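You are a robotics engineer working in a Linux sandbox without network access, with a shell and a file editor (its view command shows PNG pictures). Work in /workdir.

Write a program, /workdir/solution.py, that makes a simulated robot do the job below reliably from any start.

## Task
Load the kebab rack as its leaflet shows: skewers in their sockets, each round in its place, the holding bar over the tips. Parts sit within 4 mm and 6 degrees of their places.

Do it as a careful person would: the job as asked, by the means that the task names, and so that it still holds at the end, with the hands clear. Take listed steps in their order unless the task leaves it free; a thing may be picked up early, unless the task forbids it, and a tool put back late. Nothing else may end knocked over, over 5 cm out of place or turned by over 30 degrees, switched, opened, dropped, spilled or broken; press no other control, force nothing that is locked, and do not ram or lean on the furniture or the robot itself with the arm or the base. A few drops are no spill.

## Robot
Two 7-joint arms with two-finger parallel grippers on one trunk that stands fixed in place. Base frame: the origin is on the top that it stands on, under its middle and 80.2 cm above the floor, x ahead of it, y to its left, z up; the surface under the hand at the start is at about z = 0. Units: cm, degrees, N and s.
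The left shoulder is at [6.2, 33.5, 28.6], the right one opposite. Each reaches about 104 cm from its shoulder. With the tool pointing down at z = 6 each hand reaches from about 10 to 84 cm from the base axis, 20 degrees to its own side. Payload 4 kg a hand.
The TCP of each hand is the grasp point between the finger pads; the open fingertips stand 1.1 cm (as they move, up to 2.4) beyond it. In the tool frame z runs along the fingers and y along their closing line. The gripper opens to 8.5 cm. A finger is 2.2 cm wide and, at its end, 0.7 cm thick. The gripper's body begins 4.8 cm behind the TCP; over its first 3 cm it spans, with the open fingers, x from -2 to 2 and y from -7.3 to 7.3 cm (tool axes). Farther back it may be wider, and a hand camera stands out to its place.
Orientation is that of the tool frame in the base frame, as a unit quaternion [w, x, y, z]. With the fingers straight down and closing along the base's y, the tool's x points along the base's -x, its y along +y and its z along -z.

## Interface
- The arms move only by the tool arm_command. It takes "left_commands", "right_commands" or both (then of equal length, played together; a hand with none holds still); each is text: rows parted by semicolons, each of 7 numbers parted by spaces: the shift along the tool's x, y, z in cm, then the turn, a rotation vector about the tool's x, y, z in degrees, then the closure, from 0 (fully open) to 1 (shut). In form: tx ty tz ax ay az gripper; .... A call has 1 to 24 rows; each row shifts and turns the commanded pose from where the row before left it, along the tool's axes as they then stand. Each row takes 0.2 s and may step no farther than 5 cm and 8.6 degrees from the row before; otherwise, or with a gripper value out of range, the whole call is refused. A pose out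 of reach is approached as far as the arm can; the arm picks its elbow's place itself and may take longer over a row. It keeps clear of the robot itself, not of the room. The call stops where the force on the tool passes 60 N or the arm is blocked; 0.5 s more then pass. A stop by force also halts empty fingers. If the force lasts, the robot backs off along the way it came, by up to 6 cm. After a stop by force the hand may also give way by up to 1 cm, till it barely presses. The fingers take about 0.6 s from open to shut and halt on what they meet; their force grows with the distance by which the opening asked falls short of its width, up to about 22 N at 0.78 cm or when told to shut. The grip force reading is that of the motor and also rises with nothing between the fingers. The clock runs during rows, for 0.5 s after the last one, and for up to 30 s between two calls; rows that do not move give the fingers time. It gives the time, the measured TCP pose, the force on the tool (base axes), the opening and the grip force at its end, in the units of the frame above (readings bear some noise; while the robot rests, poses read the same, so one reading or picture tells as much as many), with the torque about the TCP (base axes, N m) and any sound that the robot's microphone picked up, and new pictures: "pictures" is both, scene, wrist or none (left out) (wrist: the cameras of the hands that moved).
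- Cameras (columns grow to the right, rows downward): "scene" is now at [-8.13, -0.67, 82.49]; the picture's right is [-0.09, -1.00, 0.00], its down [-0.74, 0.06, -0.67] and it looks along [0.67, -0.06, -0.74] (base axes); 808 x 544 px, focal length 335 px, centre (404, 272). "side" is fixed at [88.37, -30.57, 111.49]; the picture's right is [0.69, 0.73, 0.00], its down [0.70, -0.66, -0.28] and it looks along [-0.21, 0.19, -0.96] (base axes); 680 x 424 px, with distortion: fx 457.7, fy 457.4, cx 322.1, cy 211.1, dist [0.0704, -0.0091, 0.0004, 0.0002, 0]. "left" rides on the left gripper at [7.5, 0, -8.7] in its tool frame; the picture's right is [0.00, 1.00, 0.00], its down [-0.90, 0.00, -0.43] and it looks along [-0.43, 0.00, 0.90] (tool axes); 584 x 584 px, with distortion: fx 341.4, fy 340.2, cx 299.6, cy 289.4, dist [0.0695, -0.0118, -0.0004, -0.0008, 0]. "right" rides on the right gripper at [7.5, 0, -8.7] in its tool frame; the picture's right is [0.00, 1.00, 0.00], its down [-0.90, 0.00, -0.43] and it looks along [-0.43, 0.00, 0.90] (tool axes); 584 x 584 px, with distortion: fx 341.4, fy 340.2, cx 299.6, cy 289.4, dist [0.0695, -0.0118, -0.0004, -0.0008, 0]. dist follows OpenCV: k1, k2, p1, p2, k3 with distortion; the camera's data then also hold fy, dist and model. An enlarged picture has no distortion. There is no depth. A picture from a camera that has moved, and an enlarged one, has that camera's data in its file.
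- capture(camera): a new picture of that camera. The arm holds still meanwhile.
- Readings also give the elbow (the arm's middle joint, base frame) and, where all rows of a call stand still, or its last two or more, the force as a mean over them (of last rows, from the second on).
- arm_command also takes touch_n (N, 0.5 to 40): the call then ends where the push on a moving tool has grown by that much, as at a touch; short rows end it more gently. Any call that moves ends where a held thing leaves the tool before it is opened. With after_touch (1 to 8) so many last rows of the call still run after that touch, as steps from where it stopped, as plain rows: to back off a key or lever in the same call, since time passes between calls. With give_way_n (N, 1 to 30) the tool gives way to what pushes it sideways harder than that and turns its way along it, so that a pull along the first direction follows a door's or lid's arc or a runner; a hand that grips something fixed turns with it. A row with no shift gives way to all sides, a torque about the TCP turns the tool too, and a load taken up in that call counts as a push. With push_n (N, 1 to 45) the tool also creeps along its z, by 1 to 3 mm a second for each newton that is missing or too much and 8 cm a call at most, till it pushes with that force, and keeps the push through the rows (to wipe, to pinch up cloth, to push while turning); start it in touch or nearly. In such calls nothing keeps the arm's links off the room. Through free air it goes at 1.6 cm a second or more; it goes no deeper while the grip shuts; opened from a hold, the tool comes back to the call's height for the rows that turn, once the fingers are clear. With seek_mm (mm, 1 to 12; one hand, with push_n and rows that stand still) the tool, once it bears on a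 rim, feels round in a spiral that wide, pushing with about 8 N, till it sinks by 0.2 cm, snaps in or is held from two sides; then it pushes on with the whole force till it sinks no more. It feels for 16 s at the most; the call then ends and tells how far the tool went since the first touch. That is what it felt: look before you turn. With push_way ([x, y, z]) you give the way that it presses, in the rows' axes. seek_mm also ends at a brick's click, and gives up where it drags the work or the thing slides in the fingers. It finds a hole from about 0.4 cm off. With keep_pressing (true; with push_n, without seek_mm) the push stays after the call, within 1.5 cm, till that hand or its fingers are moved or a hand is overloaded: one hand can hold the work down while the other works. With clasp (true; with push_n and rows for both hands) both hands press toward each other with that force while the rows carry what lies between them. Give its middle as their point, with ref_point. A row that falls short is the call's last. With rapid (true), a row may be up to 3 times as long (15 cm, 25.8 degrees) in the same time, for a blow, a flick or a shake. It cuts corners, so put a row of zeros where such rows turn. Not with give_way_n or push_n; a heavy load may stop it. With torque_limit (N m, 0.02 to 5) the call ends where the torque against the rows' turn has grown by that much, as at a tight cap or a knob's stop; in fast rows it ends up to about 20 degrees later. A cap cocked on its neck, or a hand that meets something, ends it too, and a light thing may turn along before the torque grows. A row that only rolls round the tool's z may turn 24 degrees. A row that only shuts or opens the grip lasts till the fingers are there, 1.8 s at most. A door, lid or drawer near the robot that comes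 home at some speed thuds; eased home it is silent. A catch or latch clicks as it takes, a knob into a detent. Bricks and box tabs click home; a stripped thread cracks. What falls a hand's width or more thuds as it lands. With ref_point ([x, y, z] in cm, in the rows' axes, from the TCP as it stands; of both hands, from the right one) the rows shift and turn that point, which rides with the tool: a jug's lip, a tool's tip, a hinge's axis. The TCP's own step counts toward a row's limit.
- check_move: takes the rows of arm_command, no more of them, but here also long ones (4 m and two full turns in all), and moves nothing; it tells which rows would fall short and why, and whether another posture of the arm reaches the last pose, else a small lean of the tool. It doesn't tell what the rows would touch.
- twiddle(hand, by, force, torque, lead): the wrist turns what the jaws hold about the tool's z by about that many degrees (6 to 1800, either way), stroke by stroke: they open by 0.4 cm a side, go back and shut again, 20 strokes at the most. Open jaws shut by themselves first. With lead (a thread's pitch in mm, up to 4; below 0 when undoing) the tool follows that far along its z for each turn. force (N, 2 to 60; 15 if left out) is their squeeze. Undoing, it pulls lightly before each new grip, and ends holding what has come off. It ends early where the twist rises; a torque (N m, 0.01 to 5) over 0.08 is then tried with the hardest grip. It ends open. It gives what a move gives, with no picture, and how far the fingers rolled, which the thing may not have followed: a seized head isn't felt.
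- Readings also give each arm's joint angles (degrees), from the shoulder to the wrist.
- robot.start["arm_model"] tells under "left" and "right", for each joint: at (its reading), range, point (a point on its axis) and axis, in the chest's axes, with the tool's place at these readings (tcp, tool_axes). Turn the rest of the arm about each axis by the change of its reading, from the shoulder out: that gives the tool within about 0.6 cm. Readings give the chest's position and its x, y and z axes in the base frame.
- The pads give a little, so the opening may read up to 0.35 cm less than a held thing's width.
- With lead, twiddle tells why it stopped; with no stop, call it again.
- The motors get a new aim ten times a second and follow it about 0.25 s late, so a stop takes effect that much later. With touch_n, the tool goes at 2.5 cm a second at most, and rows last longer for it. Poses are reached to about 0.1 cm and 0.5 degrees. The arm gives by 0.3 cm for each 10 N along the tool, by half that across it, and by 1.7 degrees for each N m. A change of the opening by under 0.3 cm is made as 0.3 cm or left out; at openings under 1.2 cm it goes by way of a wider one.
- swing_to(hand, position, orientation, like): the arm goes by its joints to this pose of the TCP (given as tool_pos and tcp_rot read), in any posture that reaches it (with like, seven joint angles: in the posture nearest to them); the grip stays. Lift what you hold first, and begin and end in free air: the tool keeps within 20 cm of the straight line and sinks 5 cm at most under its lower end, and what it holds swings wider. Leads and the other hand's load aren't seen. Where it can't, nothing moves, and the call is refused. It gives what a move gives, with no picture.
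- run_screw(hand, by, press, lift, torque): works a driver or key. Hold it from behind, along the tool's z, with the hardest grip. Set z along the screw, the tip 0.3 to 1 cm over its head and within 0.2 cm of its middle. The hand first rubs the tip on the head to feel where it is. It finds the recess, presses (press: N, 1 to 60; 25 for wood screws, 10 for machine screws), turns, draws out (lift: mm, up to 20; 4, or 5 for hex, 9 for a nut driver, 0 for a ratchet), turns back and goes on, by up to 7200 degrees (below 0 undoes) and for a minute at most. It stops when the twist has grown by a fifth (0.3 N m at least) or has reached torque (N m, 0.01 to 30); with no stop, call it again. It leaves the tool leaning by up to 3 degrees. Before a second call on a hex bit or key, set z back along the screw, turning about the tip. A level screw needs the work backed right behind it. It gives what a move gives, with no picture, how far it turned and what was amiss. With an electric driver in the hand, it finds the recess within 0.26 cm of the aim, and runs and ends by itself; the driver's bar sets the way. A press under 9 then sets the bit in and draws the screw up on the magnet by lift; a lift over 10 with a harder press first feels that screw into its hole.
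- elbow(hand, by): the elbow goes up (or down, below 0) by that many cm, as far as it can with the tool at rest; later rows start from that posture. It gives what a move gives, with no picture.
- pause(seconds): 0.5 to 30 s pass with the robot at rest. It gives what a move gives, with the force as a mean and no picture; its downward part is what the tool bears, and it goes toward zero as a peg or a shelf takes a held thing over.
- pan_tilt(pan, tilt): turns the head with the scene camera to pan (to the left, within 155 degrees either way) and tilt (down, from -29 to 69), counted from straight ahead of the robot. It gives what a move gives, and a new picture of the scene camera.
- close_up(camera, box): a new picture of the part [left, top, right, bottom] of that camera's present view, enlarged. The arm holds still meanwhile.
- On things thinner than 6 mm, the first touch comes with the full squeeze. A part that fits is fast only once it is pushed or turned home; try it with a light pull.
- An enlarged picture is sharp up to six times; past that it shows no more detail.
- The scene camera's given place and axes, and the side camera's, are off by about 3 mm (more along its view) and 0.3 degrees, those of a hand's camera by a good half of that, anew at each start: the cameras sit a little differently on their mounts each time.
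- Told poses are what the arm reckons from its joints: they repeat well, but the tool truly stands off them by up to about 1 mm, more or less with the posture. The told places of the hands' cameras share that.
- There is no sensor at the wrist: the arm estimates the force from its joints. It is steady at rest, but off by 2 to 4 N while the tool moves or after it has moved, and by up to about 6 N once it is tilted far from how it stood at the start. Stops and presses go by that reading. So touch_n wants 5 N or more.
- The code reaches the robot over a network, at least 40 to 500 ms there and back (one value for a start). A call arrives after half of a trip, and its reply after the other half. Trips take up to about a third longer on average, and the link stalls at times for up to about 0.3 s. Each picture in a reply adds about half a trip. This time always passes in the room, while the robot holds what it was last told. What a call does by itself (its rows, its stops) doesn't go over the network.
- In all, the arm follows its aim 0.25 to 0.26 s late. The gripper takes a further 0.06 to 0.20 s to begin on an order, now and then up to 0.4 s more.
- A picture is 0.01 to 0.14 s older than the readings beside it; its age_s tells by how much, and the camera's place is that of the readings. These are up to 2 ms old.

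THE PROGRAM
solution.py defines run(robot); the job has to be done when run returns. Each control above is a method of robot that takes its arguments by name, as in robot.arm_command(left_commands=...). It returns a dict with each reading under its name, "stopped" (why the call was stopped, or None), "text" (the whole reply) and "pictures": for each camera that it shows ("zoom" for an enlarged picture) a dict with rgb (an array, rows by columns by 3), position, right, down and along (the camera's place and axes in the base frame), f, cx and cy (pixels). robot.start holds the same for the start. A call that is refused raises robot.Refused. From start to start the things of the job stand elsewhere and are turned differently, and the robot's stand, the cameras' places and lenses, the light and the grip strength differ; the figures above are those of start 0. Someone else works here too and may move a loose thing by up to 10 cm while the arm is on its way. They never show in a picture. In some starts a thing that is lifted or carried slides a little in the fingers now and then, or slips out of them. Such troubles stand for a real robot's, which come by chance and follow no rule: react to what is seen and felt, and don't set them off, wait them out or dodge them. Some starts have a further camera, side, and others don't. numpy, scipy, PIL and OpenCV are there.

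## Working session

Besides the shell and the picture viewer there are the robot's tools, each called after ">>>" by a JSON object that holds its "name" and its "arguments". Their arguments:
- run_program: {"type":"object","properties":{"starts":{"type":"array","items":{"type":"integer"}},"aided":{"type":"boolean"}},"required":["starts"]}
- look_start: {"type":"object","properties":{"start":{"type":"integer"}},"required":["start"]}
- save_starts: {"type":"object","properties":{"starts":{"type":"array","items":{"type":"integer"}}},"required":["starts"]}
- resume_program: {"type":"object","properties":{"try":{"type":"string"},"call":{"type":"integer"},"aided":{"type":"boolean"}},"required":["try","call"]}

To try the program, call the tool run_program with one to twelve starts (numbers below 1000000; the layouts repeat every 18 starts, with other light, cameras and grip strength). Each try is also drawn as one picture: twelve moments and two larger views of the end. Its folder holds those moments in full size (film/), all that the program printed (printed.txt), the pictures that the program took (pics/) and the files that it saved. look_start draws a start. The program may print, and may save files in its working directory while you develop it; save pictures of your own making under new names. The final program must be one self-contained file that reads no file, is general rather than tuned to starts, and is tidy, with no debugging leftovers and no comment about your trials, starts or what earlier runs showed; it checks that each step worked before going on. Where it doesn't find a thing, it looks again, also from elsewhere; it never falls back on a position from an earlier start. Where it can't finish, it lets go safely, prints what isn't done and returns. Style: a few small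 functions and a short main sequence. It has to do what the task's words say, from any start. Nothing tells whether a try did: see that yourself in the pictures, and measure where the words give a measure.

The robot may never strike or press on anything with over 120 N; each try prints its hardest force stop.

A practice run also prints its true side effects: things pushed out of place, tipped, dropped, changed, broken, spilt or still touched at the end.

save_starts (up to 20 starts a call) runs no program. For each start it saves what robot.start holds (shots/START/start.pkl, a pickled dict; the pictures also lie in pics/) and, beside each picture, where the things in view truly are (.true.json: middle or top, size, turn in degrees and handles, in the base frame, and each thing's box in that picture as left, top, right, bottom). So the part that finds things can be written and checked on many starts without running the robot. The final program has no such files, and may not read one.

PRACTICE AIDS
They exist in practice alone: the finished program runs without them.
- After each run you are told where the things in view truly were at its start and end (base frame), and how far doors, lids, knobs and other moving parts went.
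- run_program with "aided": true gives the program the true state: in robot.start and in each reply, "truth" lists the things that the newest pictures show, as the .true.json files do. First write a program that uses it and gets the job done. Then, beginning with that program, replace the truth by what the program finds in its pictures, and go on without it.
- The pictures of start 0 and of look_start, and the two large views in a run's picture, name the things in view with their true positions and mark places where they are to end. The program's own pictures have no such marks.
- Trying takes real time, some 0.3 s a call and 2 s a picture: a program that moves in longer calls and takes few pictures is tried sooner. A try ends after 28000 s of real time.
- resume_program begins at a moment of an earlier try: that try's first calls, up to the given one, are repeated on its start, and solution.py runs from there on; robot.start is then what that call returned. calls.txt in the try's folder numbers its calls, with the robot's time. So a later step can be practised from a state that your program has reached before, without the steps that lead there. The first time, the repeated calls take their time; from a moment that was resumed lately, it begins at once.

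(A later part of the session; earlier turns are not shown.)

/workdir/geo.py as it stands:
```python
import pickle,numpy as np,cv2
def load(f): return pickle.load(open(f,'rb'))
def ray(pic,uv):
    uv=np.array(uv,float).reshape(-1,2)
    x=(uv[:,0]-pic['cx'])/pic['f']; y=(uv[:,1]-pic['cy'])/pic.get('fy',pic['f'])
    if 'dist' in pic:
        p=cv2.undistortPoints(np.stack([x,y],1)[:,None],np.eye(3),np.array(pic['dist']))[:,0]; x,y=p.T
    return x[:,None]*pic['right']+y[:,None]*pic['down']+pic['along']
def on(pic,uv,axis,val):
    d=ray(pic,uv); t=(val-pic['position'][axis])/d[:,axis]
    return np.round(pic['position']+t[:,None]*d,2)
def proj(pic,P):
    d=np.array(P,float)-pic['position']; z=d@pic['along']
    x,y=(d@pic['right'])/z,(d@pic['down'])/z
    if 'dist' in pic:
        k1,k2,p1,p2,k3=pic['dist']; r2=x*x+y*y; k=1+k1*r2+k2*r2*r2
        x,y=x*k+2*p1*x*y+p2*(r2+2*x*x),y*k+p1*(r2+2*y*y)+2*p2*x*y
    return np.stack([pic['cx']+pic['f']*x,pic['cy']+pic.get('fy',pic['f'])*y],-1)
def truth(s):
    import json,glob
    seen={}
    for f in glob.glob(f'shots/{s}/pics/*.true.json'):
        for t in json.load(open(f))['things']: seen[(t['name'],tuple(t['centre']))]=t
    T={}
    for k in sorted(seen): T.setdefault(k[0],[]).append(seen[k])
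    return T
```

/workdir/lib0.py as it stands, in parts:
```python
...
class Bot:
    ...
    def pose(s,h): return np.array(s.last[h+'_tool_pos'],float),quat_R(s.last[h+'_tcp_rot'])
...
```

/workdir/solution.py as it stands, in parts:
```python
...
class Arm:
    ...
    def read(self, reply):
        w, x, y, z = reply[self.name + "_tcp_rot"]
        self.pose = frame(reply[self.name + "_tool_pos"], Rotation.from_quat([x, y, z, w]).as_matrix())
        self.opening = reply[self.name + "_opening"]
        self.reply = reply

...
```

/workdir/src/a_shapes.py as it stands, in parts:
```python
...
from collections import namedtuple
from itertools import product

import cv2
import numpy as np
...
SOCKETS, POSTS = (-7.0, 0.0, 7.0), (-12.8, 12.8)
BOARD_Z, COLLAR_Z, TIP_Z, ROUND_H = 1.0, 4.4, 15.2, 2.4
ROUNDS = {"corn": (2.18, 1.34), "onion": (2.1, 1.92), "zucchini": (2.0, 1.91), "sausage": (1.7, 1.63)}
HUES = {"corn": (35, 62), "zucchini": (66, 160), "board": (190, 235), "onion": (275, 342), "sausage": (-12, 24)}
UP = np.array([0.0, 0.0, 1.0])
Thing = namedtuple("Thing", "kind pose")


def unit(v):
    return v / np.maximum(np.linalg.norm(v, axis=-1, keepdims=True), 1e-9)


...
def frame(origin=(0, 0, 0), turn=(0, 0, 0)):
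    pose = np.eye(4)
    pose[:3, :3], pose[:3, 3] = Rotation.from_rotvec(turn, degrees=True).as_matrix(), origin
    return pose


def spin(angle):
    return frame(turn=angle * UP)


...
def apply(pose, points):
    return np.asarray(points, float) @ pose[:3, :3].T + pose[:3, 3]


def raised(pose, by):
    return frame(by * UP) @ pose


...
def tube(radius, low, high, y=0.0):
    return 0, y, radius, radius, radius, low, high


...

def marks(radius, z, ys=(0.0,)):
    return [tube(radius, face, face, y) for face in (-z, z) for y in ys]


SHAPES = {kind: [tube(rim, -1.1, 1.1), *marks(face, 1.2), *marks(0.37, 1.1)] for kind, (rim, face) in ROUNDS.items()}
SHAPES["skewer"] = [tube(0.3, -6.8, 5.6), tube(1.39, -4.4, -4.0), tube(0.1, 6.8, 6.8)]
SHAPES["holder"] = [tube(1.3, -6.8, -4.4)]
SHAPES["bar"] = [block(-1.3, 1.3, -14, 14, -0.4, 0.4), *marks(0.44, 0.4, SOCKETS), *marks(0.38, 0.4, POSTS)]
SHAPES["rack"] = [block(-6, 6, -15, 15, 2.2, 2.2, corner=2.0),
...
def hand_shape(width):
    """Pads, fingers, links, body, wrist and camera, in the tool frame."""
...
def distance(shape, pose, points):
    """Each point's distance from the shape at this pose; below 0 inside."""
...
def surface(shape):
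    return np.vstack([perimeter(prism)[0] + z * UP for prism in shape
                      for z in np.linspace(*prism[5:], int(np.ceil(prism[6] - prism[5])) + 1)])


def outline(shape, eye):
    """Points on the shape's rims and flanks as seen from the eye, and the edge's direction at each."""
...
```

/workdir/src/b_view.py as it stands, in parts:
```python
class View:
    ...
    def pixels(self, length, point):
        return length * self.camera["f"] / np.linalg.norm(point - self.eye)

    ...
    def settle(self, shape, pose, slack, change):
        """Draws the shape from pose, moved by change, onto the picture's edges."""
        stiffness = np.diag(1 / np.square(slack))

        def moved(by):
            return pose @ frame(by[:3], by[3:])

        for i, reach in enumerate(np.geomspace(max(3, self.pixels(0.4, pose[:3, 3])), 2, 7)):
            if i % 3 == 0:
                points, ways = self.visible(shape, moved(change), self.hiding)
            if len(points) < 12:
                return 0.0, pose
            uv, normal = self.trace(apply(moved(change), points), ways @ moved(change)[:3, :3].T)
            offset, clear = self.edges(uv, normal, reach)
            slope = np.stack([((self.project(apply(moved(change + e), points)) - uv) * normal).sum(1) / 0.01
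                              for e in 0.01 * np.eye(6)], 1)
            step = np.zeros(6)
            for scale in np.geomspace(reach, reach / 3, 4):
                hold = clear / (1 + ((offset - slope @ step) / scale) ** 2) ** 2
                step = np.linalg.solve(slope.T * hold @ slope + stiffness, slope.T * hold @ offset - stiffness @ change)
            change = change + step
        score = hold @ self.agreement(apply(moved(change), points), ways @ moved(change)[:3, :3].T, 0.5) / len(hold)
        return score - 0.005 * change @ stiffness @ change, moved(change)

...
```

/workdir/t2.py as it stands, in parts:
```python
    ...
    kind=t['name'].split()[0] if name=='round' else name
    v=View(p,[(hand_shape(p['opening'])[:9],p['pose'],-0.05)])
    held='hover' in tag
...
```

View /workdir/v/a.png

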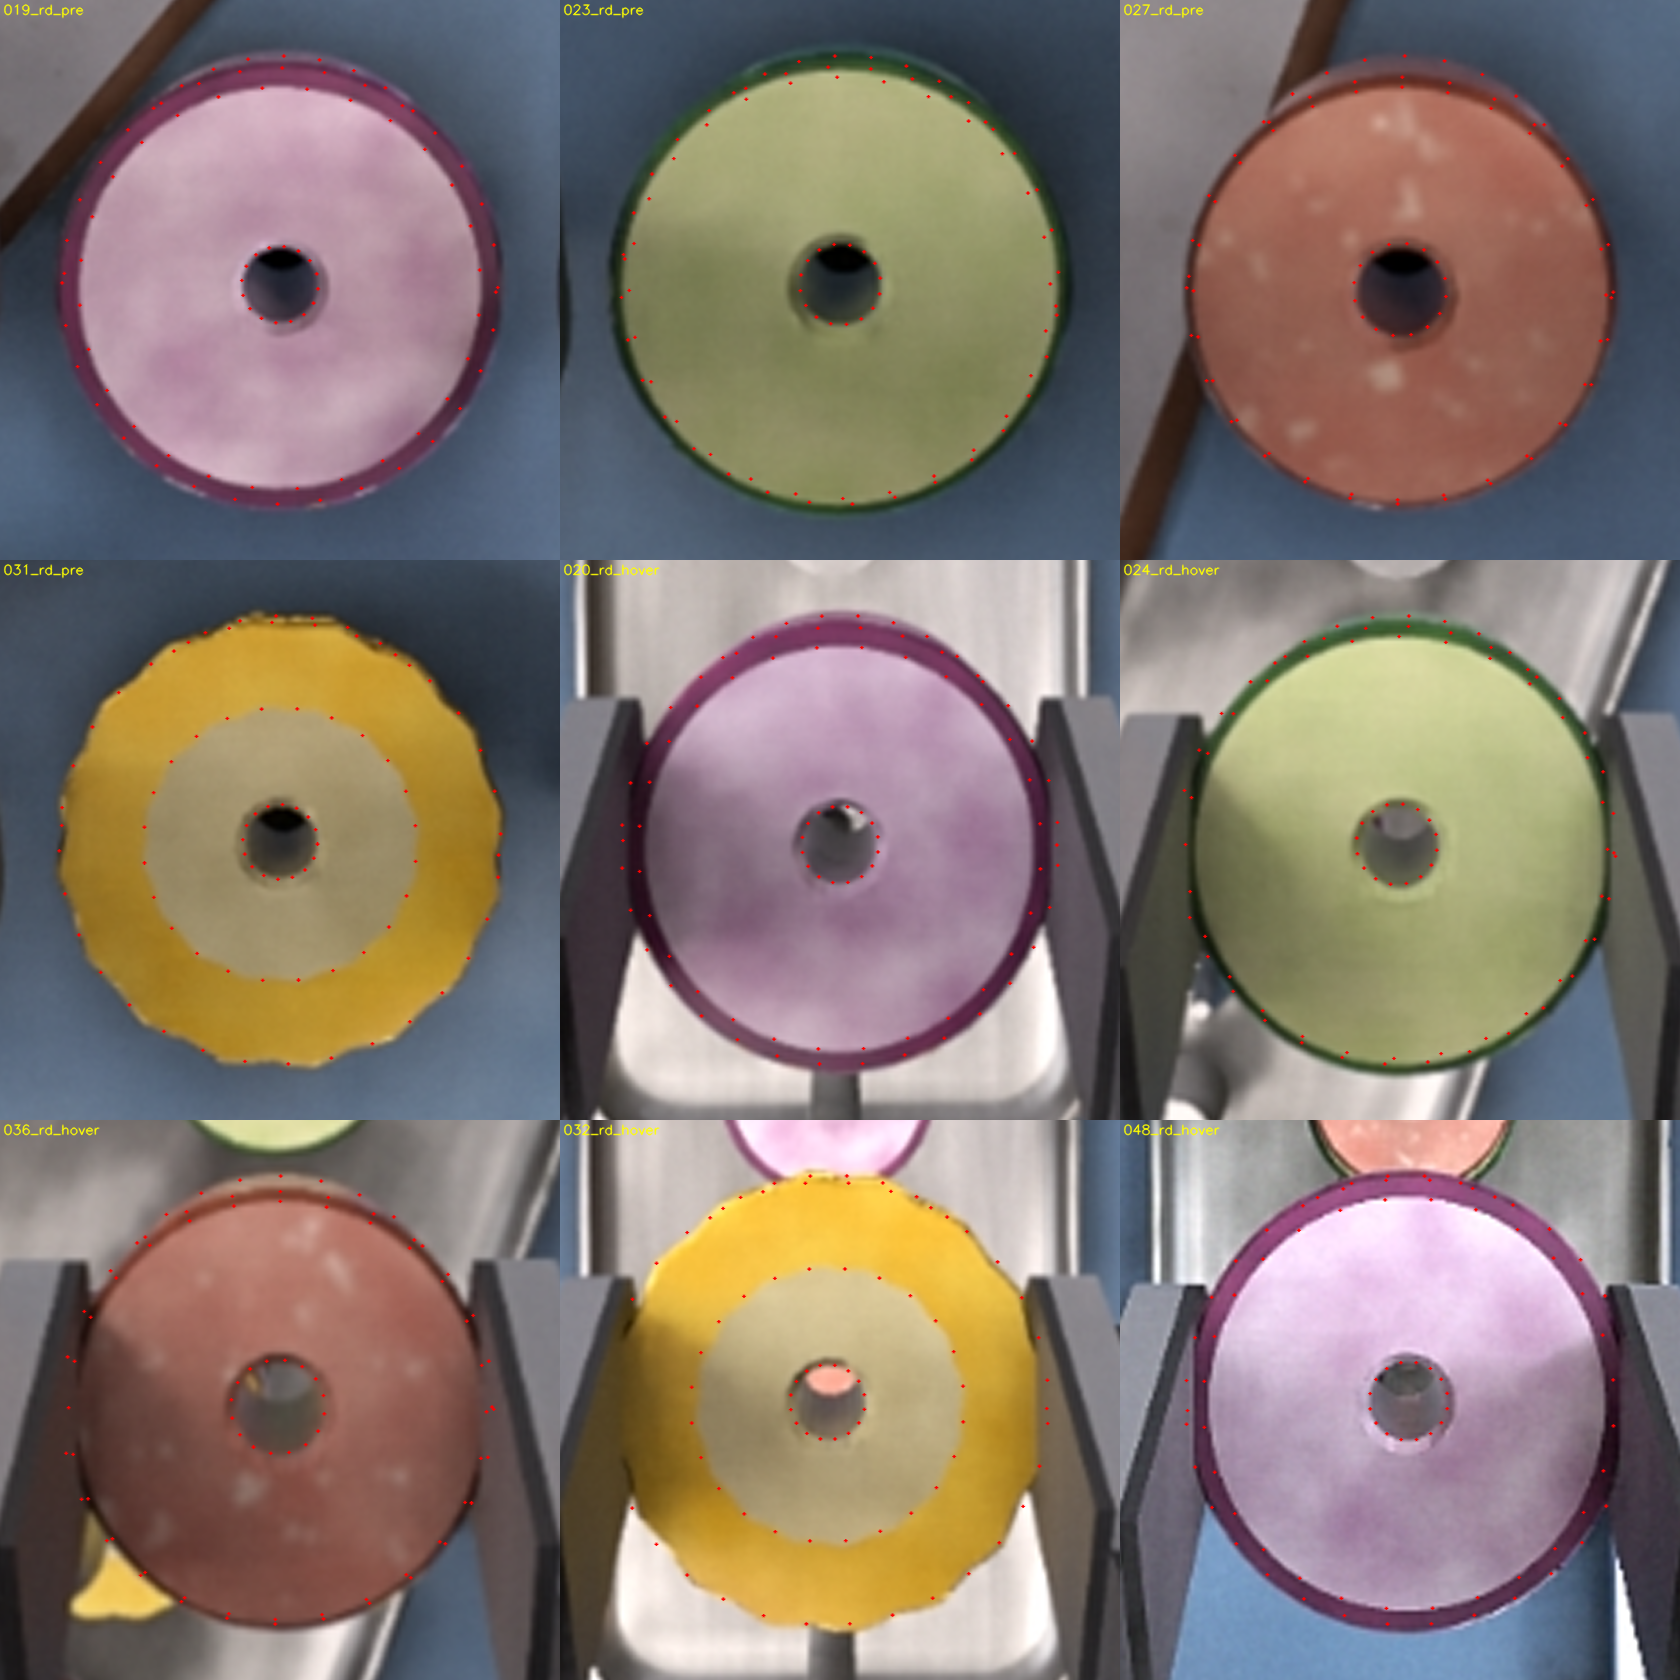

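```bash
cd /workdir && python - <<'EOF'
s=open('src/a_shapes.py').read()
s=s.replace('''ROUNDS = {"corn": (2.18, 1.34), "onion": (2.1, 1.92), "zucchini": (2.0, 1.91), "sausage": (1.7, 1.63)}''','''ROUNDS = {"corn": (2.16, 1.34), "onion": (2.1, 1.92), "zucchini": (1.94,), "sausage": (1.65,)}  # radii of rim and core''')
s=s.replace('''def marks(radius, z, ys=(0.0,)):
    return [tube(radius, face, face, y) for face in (-z, z) for y in ys]''','''def marks(radii, z, ys=(0.0,)):
    return [tube(radius, face, face, y) for radius in radii for face in (-z, z) for y in ys]''')
s=s.replace('{kind: [tube(rim, -1.1, 1.1), *marks(face, 1.2), *marks(0.37, 1.1)] for kind, (rim, face) in ROUNDS.items()}','{kind: [tube(rim, -1.2, 1.2), *marks([*core, 0.38], 1.2)] for kind, (rim, *core) in ROUNDS.items()}')
s=s.replace('*marks(0.44, 0.4, SOCKETS), *marks(0.38, 0.4, POSTS)','*marks([0.44], 0.4, SOCKETS), *marks([0.38], 0.4, POSTS)')
open('src/a_shapes.py','w').write(s)
s=open('src/b_view.py').read()
s=s.replace('np.geomspace(max(3, self.pixels(0.4, pose[:3, 3])), 2, 7)','np.geomspace(max(3, self.pixels(0.4, pose[:3, 3])), max(2.5, self.pixels(0.15, pose[:3, 3])), 7)')
open('src/b_view.py','w').write(s)
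s=open('t2.py').read()
s=s.replace("hand_shape(p['opening'])","hand_shape(p['opening']-0.2*(name=='round'))")
open('t2.py','w').write(s)
EOF
python t2.py | grep -v look
```

```text
003_sk_hover skewer 0 [ 0.03 -0.18  0.11  0.92  0.57] [0.01 0.   0.04 0.26] 0.55
004_sk_hoverz skewer 0 [-0.01 -0.18  0.01  0.52  0.7 ] [0. 0. 0. 0.] 0.62
007_sk_hover skewer 0 [-0.04 -0.05  0.14  3.79  0.49] [0.02 0.17 0.11 0.98] 0.51
008_sk_hoverz skewer 0 [ 0.06 -0.15  0.    0.48  0.77] [0.01 0.   0.02 0.24] 0.5
011_sk_hover skewer 0 [-0.06 -0.1   0.11  1.29  0.51] [0.03 0.01 0.04 0.68] 0.59
012_sk_hoverz skewer 0 [-0.01 -0.12 -0.07  0.33  0.77] [0.   0.   0.   0.02] 0.44
016_rd_hover corn 0 [ 0.02 -0.02  0.03  3.04  0.  ] [0.14 0.11 0.06 1.47] 0.12
020_rd_hover onion 1 [-0.19  0.1  -0.25  4.51  0.5 ] [0.1  0.02 0.12 3.46] 0.68
024_rd_hover zucchini 0 [-0.3   0.03 -0.51  8.93  0.67] [0.02 0.02 0.01 1.49] 0.5
028_rd_hover sausage 0 [-0.07  0.1   0.14  5.18  0.51] [0.05 0.05 0.14 3.83] 0.54
032_rd_hover corn 0 [-0.1   0.04 -0.03  6.6   0.4 ] [0.01 0.01 0.01 0.83] 0.78
036_rd_hover sausage 0 [-0.02  0.1   0.35  3.55  0.51] [0.03 0.04 0.07 1.83] 0.54
040_rd_hover zucchini 1 [-0.03  0.1  -0.14  2.67  0.57] [0.01 0.04 0.02 0.81] 0.55
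044_rd_hover sausage 2 [-0.04 -0.11  0.41  7.36  0.47] [0.09 0.07 0.11 3.49] 0.52
048_rd_hover onion 0 [-0.07 -0.05 -0.04 11.06  0.56] [0.01 0.02 0.03 0.99] 0.78
051_bar_hover bar 0 [ 0.07 -0.17 -0.01  0.27  0.86] [0.   0.   0.   0.03] 1.46
```

```bash
cd /workdir && python - <<'EOF'
from geo import *
import numpy as np
for s in range(18):
    T=truth(s)
    r=T.get('kebab rack',[{}])[0]
    print(s,r.get('centre'),r.get('yaw'),[ (k,v[0]['centre'],v[0].get('yaw')) for k,v in T.items() if 'round' not in k and 'skewer' not in k and 'rack' not in k and 'bar' not in k], [(t['name'][:4],t['centre'],t['tilt']) for k,v in T.items() if 'round' in k for t in v if t['tilt']>3 or t['centre'][2]!=2.2])
p=load('shots/0/start.pkl'); print(p.keys())
EOF
ls runs/*/pics/*zoom*.json | head -30; for f in runs/003_start14/pics/*zoom*.json; do cat $f | tr -d ' \n'; echo; done; grep -n close_up runs/00[2-4]*/calls.txt | head
```

```text
0 [58.5, -7.0, 7.6] 90.0 [('blue prep board', [59.0, -7.0, 1.7], 90.0), ('kebab leaflet', [27.0, -11.6, 13.3], 93.0)] [('zucc', [73.3, -52.9, 1.9], 23)]
1 [53.5, -2.0, 7.6] 90.0 [('blue prep board', [54.0, -2.0, 1.7], 90.0), ('kebab leaflet', [19.9, 0.8, 13.3], 100.0)] [('saus', [56.4, -47.9, 1.9], 27)]
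2 [53.5, -2.0, 7.6] 90.0 [('blue prep board', [54.0, -2.0, 1.7], 90.0), ('kebab leaflet', [20.5, 3.2, 13.3], 91.0)] [('onio', [56.2, -48.0, 1.9], 21)]
3 [53.5, -2.0, 7.6] 90.0 [('blue prep board', [54.0, -2.0, 1.7], 90.0), ('kebab leaflet', [21.0, -5.3, 13.3], 82.0)] []
4 [53.5, -2.0, 7.6] 90.0 [('blue prep board', [54.0, -2.0, 1.7], 90.0), ('kebab leaflet', [19.8, -1.2, 13.3], 79.0)] []
5 [58.5, 13.0, 7.6] 90.0 [('kebab leaflet', [27.9, 8.7, 13.3], 90.0), ('tea towel', [25.2, -27.9, 2.3], None)] []
6 [58.5, 13.0, 7.6] 90.0 [('blue prep board', [59.0, 13.0, 1.7], 90.0), ('kebab leaflet', [28.3, 12.3, 13.3], 93.0)] [('corn', [58.1, -32.8, 2.0], 22)]
7 [53.5, -2.0, 7.6] 90.0 [('blue prep board', [54.0, -2.0, 1.7], 90.0), ('kebab leaflet', [20.5, -5.6, 13.3], 86.0)] []
8 [58.5, 13.0, 7.6] 90.0 [('blue prep board', [59.0, 13.0, 1.7], 90.0), ('kebab leaflet', [26.2, 24.6, 13.3], 97.0)] []
9 [53.5, -2.0, 7.6] 90.0 [('blue prep board', [54.0, -2.0, 1.7], 90.0), ('kebab leaflet', [23.1, -0.1, 13.3], 88.0)] [('onio', [51.4, -48.2, 1.8], 19)]
10 [53.5, -2.0, 7.6] 90.0 [('blue prep board', [54.0, -2.0, 1.7], 90.0), ('kebab leaflet', [18.9, 0.6, 13.3], 82.0)] []
11 [58.5, -7.0, 7.6] 90.0 [('blue prep board', [59.0, -7.0, 1.7], 90.0), ('kebab leaflet', [23.4, -3.7, 13.3], 105.0)] []
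12 [53.5, -2.0, 7.6] 90.0 [('blue prep board', [54.0, -2.0, 1.7], 90.0), ('kebab leaflet', [22.9, -5.1, 13.3], 90.0)] [('saus', [52.4, -47.7, 2.0], 34)]
13 [53.4, 8.1, 7.6] 135.0 [('blue prep board', [53.7, 8.5, 1.7], 135.0), ('kebab leaflet', [29.3, -17.7, 13.3], 148.0)] []
14 [58.5, -7.0, 7.6] 90.0 [('kebab leaflet', [27.3, -10.9, 13.3], 86.0), ('tea towel', [25.2, -47.9, 2.3], None)] []
15 [53.5, -2.0, 7.6] 90.0 [('blue prep board', [54.0, -2.0, 1.7], 90.0), ('kebab leaflet', [21.3, 0.9, 13.3], 90.0)] []
16 [53.5, -2.0, 7.6] 90.0 [('blue prep board', [54.0, -2.0, 1.7], 90.0), ('kebab leaflet', [19.4, -3.3, 13.3], 90.0)] [('onio', [67.6, -47.9, 1.9], 23)]
17 [58.5, -7.0, 7.6] 90.0 [('blue prep board', [59.0, -7.0, 1.7], 90.0), ('kebab leaflet', [26.0, -3.1, 13.3], 92.0)] []
dict_keys(['stopped', 'text', 'clock', 'left_tool_pos', 'left_tcp_rot', 'left_ft_force', 'left_moment', 'left_opening', 'left_finger_force', 'left_joint angles', 'left_elbow', 'right_tool_pos', 'right_tcp_rot', 'right_ft_force', 'right_moment', 'right_opening', 'right_finger_force', 'right_joint angles', 'right_elbow', 'chest position', 'chest axes', 'head pan, tilt', 'pictures', 'arm_model'])
runs/002_start0/pics/006_zoom.json
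runs/002_start0/pics/007_zoom.json
runs/003_start14/pics/007_zoom.json
runs/003_start14/pics/008_zoom.json
runs/003_start14/pics/009_zoom.json
runs/003_start14/pics/013_zoom.json
runs/004_start14/pics/006_zoom.json
runs/004_start14/pics/007_zoom.json
runs/004_start14/pics/008_zoom.json
runs/004_start14/pics/012_zoom.json
runs/004_start14/pics/013_zoom.json
runs/004_start14/pics/017_zoom.json
runs/004_start14/pics/019_zoom.json
runs/004_start14/pics/025_zoom.json
runs/004_start14/pics/026_zoom.json
runs/004_start14/pics/032_zoom.json
runs/004_start14/pics/033_zoom.json
runs/004_start14/pics/036_zoom.json
runs/004_start14/pics/037_zoom.json
runs/005_start4/pics/008_zoom.json
runs/005_start4/pics/011_zoom.json
runs/005_start4/pics/014_zoom.json
runs/005_start4/pics/029_zoom.json
runs/006_start4/pics/010_zoom.json
runs/006_start4/pics/013_zoom.json
runs/006_start4/pics/015_zoom.json
runs/007_start4/pics/009_zoom.json
runs/007_start4/pics/011_zoom.json
runs/007_start4/pics/014_zoom.json
runs/007_start4/pics/019_zoom.json
{"position":[58.73,-12.94,30.62],"right":[-0.0674,-0.9977,-0.0035],"down":[-0.7621,0.0492,0.6455],"along":[-0.6439,0.0462,-0.7637],"f":689.0,"cx":578.5,"cy":562.4,"age_s":0.035}
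{"position":[58.73,-12.94,30.63],"right":[-0.0674,-0.9977,-0.0034],"down":[-0.7622,0.0493,0.6455],"along":[-0.6438,0.0461,-0.7638],"f":688.4,"cx":31.3,"cy":562.2,"age_s":0.043}
{"position":[58.73,-12.94,30.62],"right":[-0.0674,-0.9977,-0.0034],"down":[-0.7621,0.0493,0.6455],"along":[-0.6438,0.0461,-0.7637],"f":672.9,"cx":290.8,"cy":556.1,"age_s":0.047}
{"position":[114.13,-1.2,141.72],"right":[-0.1079,0.9942,0.0],"down":[0.9249,0.1004,-0.3667],"along":[-0.3646,-0.0396,-0.9303],"f":1644.2,"cx":343.1,"cy":568.8,"age_s":0.093}
runs/002_start0/calls.txt:5:5 6.8 s close_up
runs/002_start0/calls.txt:6:6 7.6 s close_up
runs/003_start14/calls.txt:6:6 9.8 s close_up
runs/003_start14/calls.txt:7:7 10.6 s close_up
runs/003_start14/calls.txt:8:8 11.2 s close_up
runs/003_start14/calls.txt:11:11 15.2 s close_up
runs/004_start14/calls.txt:5:5 6.6 s close_up
runs/004_start14/calls.txt:6:6 7.2 s close_up
runs/004_start14/calls.txt:7:7 7.8 s close_up
runs/004_start14/calls.txt:10:10 11.6 s close_up
```

```bash
cd /workdir && cat > src/b_view.py <<'EOF'


def attitudes(kind):
    """The ways in which a thing can lie about, the usual one first."""
    def tipped(z, tilt, directions):
        return [frame(z * UP, tilt * spin(direction)[:3, 0]) for direction in directions]

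    if kind == "skewer":
        return [frame(3.6 * UP), *tipped(2.4, 96.7, range(0, 360, 5))]
    if kind in ROUNDS:
        return [frame(2.2 * UP), frame(1.2 * UP), *tipped(1.9, 20, range(0, 360, 30)), *tipped(1.9, 32, range(0, 360, 30)),
                *tipped(BOARD_Z + ROUNDS[kind][0], 90, range(0, 180, 15))]
    return [raised(spin(angle), 2.6 * (kind == "bar")) for angle in range(-90, 90, 3)]


def slack(kind, pose):
    """How far a fit may shift a thing along its axes and turn it about them."""
    if kind in ROUNDS:
        tilt = 0.01 if pose[2, 2] > 0.99 else 5
        return np.array([0.4, 0.4, 0.3, tilt, tilt, 0.01])
    return np.array({"skewer": (0.4, 0.4, 0.4, 3, 3, 0.01), "bar": (0.4, 0.5, 0.5, 2, 2, 2),
                     "rack": (0.4, 0.4, 0.3, 0.01, 0.01, 1.5)}[kind])


def grid(half_x, half_y, step):
    return np.array([(x, y, 0) for x in np.arange(-half_x, half_x + 0.01, step) for y in np.arange(-half_y, half_y + 0.01, step)])


class View:
    """A picture, and the means to find a shape in it by its edges. hiding: shapes and poses that block the view."""

    def __init__(self, picture, hiding=()):
        self.camera, self.hiding = picture, list(hiding)
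        self.eye = np.array(picture["position"], float)
        self.axes = np.array([picture["right"], picture["down"], picture["along"]], float)
        self.size = np.array(picture["rgb"].shape[1::-1])
        rgb = cv2.GaussianBlur(picture["rgb"].astype(np.float32) / 255, (0, 0), 0.8)
        hue, self.saturation, value = cv2.split(cv2.cvtColor(rgb, cv2.COLOR_RGB2HSV))
        self.masks = {name: np.float32(((hue - low) % 360 < high - low) & (self.saturation > 0.25) & (value > 0.1))
                      for name, (low, high) in HUES.items()}
        self.slope = gx, gy = [cv2.Sobel(rgb, -1, *way, scale=1 / 8) for way in ((1, 0), (0, 1))]
        self.tensor = np.dstack([(gx * gx - gy * gy).sum(2), 2 * (gx * gy).sum(2), (gx * gx + gy * gy).sum(2)])
        self.grain = 4 * np.percentile(self.tensor[..., 2], 30) + 2e-4

    def project(self, points):
        c, local = self.camera, ((points - self.eye) @ self.axes.T).astype(np.float32)
        x, y = (local[..., i] / np.maximum(local[..., 2], 0.1) for i in (0, 1))
        if "dist" in c:
            (k1, k2, p1, p2, _), r2 = map(float, c["dist"]), np.minimum(x * x + y * y, 3)
            gain = 1 + r2 * (k1 + k2 * r2) + 2 * (p1 * y + p2 * x)
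            x, y = x * gain + p2 * r2, y * gain + p1 * r2
        return np.stack([c["cx"] + c["f"] * x, c["cy"] + c.get("fy", c["f"]) * y], -1)

    def pixels(self, length, pose):
        return length * self.camera["f"] / np.linalg.norm(pose[:3, 3] - self.eye)

    @staticmethod
    def sample(image, uv):
        flat = np.resize(uv.astype(np.float32) - 0.5, (uv.size // 2000 + 1, 1000, 2))
        values = cv2.remap(image, flat, None, cv2.INTER_LINEAR).reshape(-1, *image.shape[2:])
        return values[:uv.size // 2].reshape(uv.shape[:-1] + image.shape[2:])

    def shows(self, points, hiding):
        """Which points lie in the picture and behind none of the hiding shapes."""
        uv, sight = self.project(points), self.eye - points
        seen = np.all((uv > 4) & (uv < self.size - 4), 1)
        reach = np.minimum(np.linalg.norm(sight, axis=1, keepdims=True) - 4, 30) * unit(sight)
        for shape, pose in hiding:
            rays = points[seen, None] + reach[seen, None] * np.linspace(0.1, 1, 60)[:, None] ** 2
            seen[seen] = distance([prism for prism in shape if prism[5] < prism[6]], pose, rays).min(1) > -0.02
        return seen

    def visible(self, shape, pose, hiding):
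        points, ways = outline(shape, apply(np.linalg.inv(pose), self.eye))
        seen = self.shows(apply(pose, points), [(shape, pose), *hiding])
        return points[seen], ways[seen]

    def trace(self, points, ways):
        """Where edge points fall in the picture, and the edge's normal there."""
        uv = self.project(points)
        return uv, unit(self.project(points + 0.1 * ways) - uv)[..., ::-1] * np.float32([1, -1])

    def agreement(self, tensor, uv, normal):
        """How well the picture's edges run across these normals: about 0 by chance, 1 at best."""
        (a, b, power), (x, y) = np.moveaxis(self.sample(tensor, uv), -1, 0), np.moveaxis(normal, -1, 0)
        return (a * (x * x - y * y) + 2 * b * x * y) / (power + self.grain)

    def search(self, shape, poses, places):
        """The agreement of each pose (rows), shifted to each place (columns)."""
        middle = frame(places[np.linalg.norm(places - places.mean(0), axis=1).argmin()])
        tensor = cv2.GaussianBlur(self.tensor, (0, 0), max(1.0, self.pixels(0.22, middle)))
        scores = np.zeros((len(poses), len(places)))
        for row, pose in zip(scores, poses):
            points, ways = self.visible(shape, middle @ pose, ())
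            few = slice(None, None, len(points) // 60 + 1)
            if len(points):
                edges = self.trace(apply(pose, points[few]) + places[:, None], ways[few] @ pose[:3, :3].T)
                row[:] = self.agreement(tensor, *edges).mean(1)
        return scores

    def nearest_edges(self, uv, normal, reach):
        """The offset along each normal of the likeliest edge within reach, and its clearness."""
        offsets = np.linspace(-reach, reach, int(2 * reach) + 3)
        gx, gy = (self.sample(g, uv[:, None] + offsets[:, None] * normal[:, None]) for g in self.slope)
        steep = np.linalg.norm(gx * normal[:, None, :1] + gy * normal[:, None, 1:], axis=2)
        before, here, after = steep[:, :-2], steep[:, 1:-1], steep[:, 2:]
        clear = (here > before) * (here >= after) * here / (here + np.sqrt(self.grain))
        peak = (after - before) / np.maximum(4 * here - 2 * before - 2 * after, 1e-6) * (offsets[1] - offsets[0])
        best = np.arange(len(uv)), (clear * np.exp(-(offsets[1:-1] / reach) ** 2)).argmax(1)
        return np.clip((offsets[1:-1] + peak)[best], -reach, reach), clear[best]

    def settle(self, points, ways, pose, slack, change):
        """Draws an outline, at pose and moved by change, onto the picture's edges; gives the score and the change."""
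        stiffness = np.diag(slack ** -2.0)
        for reach in np.geomspace(max(3, self.pixels(0.4, pose)), max(2.5, self.pixels(0.15, pose)), 6):
            now = pose @ frame(change[:3], change[3:])
            uv, normal = self.trace(apply(now, points), ways @ now[:3, :3].T)
            offset, clear = self.nearest_edges(uv, normal, reach)
            motions = [*np.eye(3)[:, None] + 0 * points, *np.cross(np.radians(np.eye(3))[:, None], points)]
            slope = ((self.project(apply(now, points + 0.1 * np.array(motions))) - uv) * normal).sum(2) / 0.1
            step = np.zeros(6)
            for scale in np.geomspace(reach, reach / 3, 4):
                hold = clear / (1 + ((offset - step @ slope) / scale) ** 2) ** 2
                step = np.linalg.solve(slope * hold @ slope.T + stiffness, slope * hold @ offset - stiffness @ change)
            change = change + step
        return np.mean(hold * self.agreement(self.tensor, uv, normal)) - 0.005 * change @ stiffness @ change, change

    def fit(self, shape, pose, slack, tries=12):
        """The score (about 0.3 to 0.8 where the shape is there) and pose of the best match near pose."""
        starts = np.random.default_rng(0).uniform(-1, 1, (tries, 6)) * slack * np.linspace(0, 1, tries)[:, None]
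        for _ in range(2):
            points, ways = self.visible(shape, pose @ frame(starts[0][:3], starts[0][3:]), self.hiding)
            if len(points) < 15:
                return 0.0, pose
            score, *starts = max((self.settle(points, ways, pose, slack, start) for start in starts), key=first)
        return score, pose @ frame(starts[0][:3], starts[0][3:])

    def hue_of(self, pose):
        """The kind of round whose colour prevails at this pose."""
        uv = self.project(apply(pose, surface([tube(1.3, -1.0, 1.0)])))
        return max(ROUNDS, key=lambda kind: self.sample(self.masks[kind], uv).mean())

    def locate(self, kind, near, reach=2.0):
        """The score and pose of a loose thing of this kind about that point, however it lies."""
        poses, places = attitudes(kind), grid(reach, reach, 0.33) + near * (1 - UP)
        scores = self.search(SHAPES[kind], poses, places)
        found = []
        for i in {0, *scores.max(1).argsort()[-5:]}:
            pose = frame(places[scores[i].argmax()]) @ poses[i]
            score, pose = self.fit(SHAPES[kind], pose, slack(kind, pose), tries=4)
            found.append((score * (1 + 0.15 * (i == 0)) * (kind not in ROUNDS or self.hue_of(pose) == kind), pose))
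        return max(found, key=first)

    def spot(self, kind, places, count):
        """Scores and poses of the likeliest things of this kind at these places."""
        uv = self.project(places + 2.6 * UP)
        tint = self.masks[kind] if kind in ROUNDS else 1 - self.masks["board"]
        busy = cv2.GaussianBlur(self.tensor[..., 2], (0, 0), self.pixels(1.0, frame(places.mean(0))))
        places = places[(self.sample(cv2.blur(tint, (7, 7)), uv) > 0.3) & (self.sample(busy, uv) > self.grain)]
        places = places[self.shows(places + 2.6 * UP, self.hiding)]
        found = []
        scores = self.search(SHAPES[kind], attitudes(kind), places).max(0) if len(places) else np.zeros(0)
        while len(found) < count + 2 and scores.max(initial=0) > 0.2:
            peak = places[scores.argmax()]
            scores[np.linalg.norm(places - peak, axis=1) < 3] = 0
            found.append(self.locate(kind, peak, reach=1.0))
        return sorted(found, key=first, reverse=True)
EOF
python - <<'EOF'
s=open('/workdir/src/a_shapes.py').read()
s=s.replace('''SHAPES["skewer"] = [tube(0.3, -6.8, 5.6), tube(1.39, -4.4, -4.0), tube(0.1, 6.8, 6.8)]
SHAPES["holder"] = [tube(1.3, -6.8, -4.4)]''','''SHAPES["skewer"] = [tube(0.3, -2.6, 9.8), tube(1.39, -0.2, 0.2), tube(0.1, 11, 11)]
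SHAPES["holder"] = [tube(1.3, -2.6, -0.2)]''')
s=s.replace('from itertools import product\n','from itertools import product\nfrom operator import itemgetter\n').replace('Thing = namedtuple("Thing", "kind pose")\n','Thing = namedtuple("Thing", "kind pose")\nfirst = itemgetter(0)\n')
open('/workdir/src/a_shapes.py','w').write(s)
EOF
cat > /tmp/scan.py <<'EOF'
import pickle, cv2, numpy as np
def run(robot):
    for name, side in (('left',1),('right',-1)):
        z=robot.start[name+'_tool_pos'][2]
        if z<39: robot.arm_command(**{name+'_commands':'; '.join(['0 0 %.2f 0 0 0 0'%(-(40-z)/4)]*4)})
        a=np.radians(-30*side)/2
        try: r=robot.swing_to(hand=name, position=[40,46*side,38], orientation=[0,np.cos(a),np.sin(a),0], like=[-14,10,0,85,0,85,44]); print(name, r[name+'_joint angles'], r['stopped'])
        except robot.Refused as e: print(name,'refused',e)
    r=robot.capture(camera='scene'); pic=r['pictures']['scene']; out=[dict(pic,truth=r['truth'])]
    K=[t for t in robot.start['truth']+r['truth'] if 'bar' in t['name']][0]
    a=np.radians(K['yaw']-90); R=np.array([[np.cos(a),-np.sin(a),0],[np.sin(a),np.cos(a),0],[0,0,1]])
    c=np.array(K['centre'])-R@[-6,30,0]
    P=np.array([[x,y,z] for x in(-28,22) for y in(-55,55) for z in(-2,6)])@R.T+c-pic['position']
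    uv=np.stack([P@pic['right'],P@pic['down']],1)/(P@pic['along'])[:,None]*pic['f']+[pic['cx'],pic['cy']]
    box=[*np.maximum(uv.min(0),0),*np.minimum(uv.max(0),[808,544])]
    r=robot.close_up(camera='scene',box=[int(b) for b in box]); z=r['pictures']['zoom']; print(np.round(box),z['rgb'].shape,z['f'],z['cx'],z['cy'])
    out.append(dict(z,truth=r['truth']))
    for o in out: o['rgb']=cv2.imencode('.png',o['rgb'])[1]
    pickle.dump(out,open('scan.pkl','wb'))
EOF
cp /tmp/scan.py solution.py
```

```text
(no output)
```

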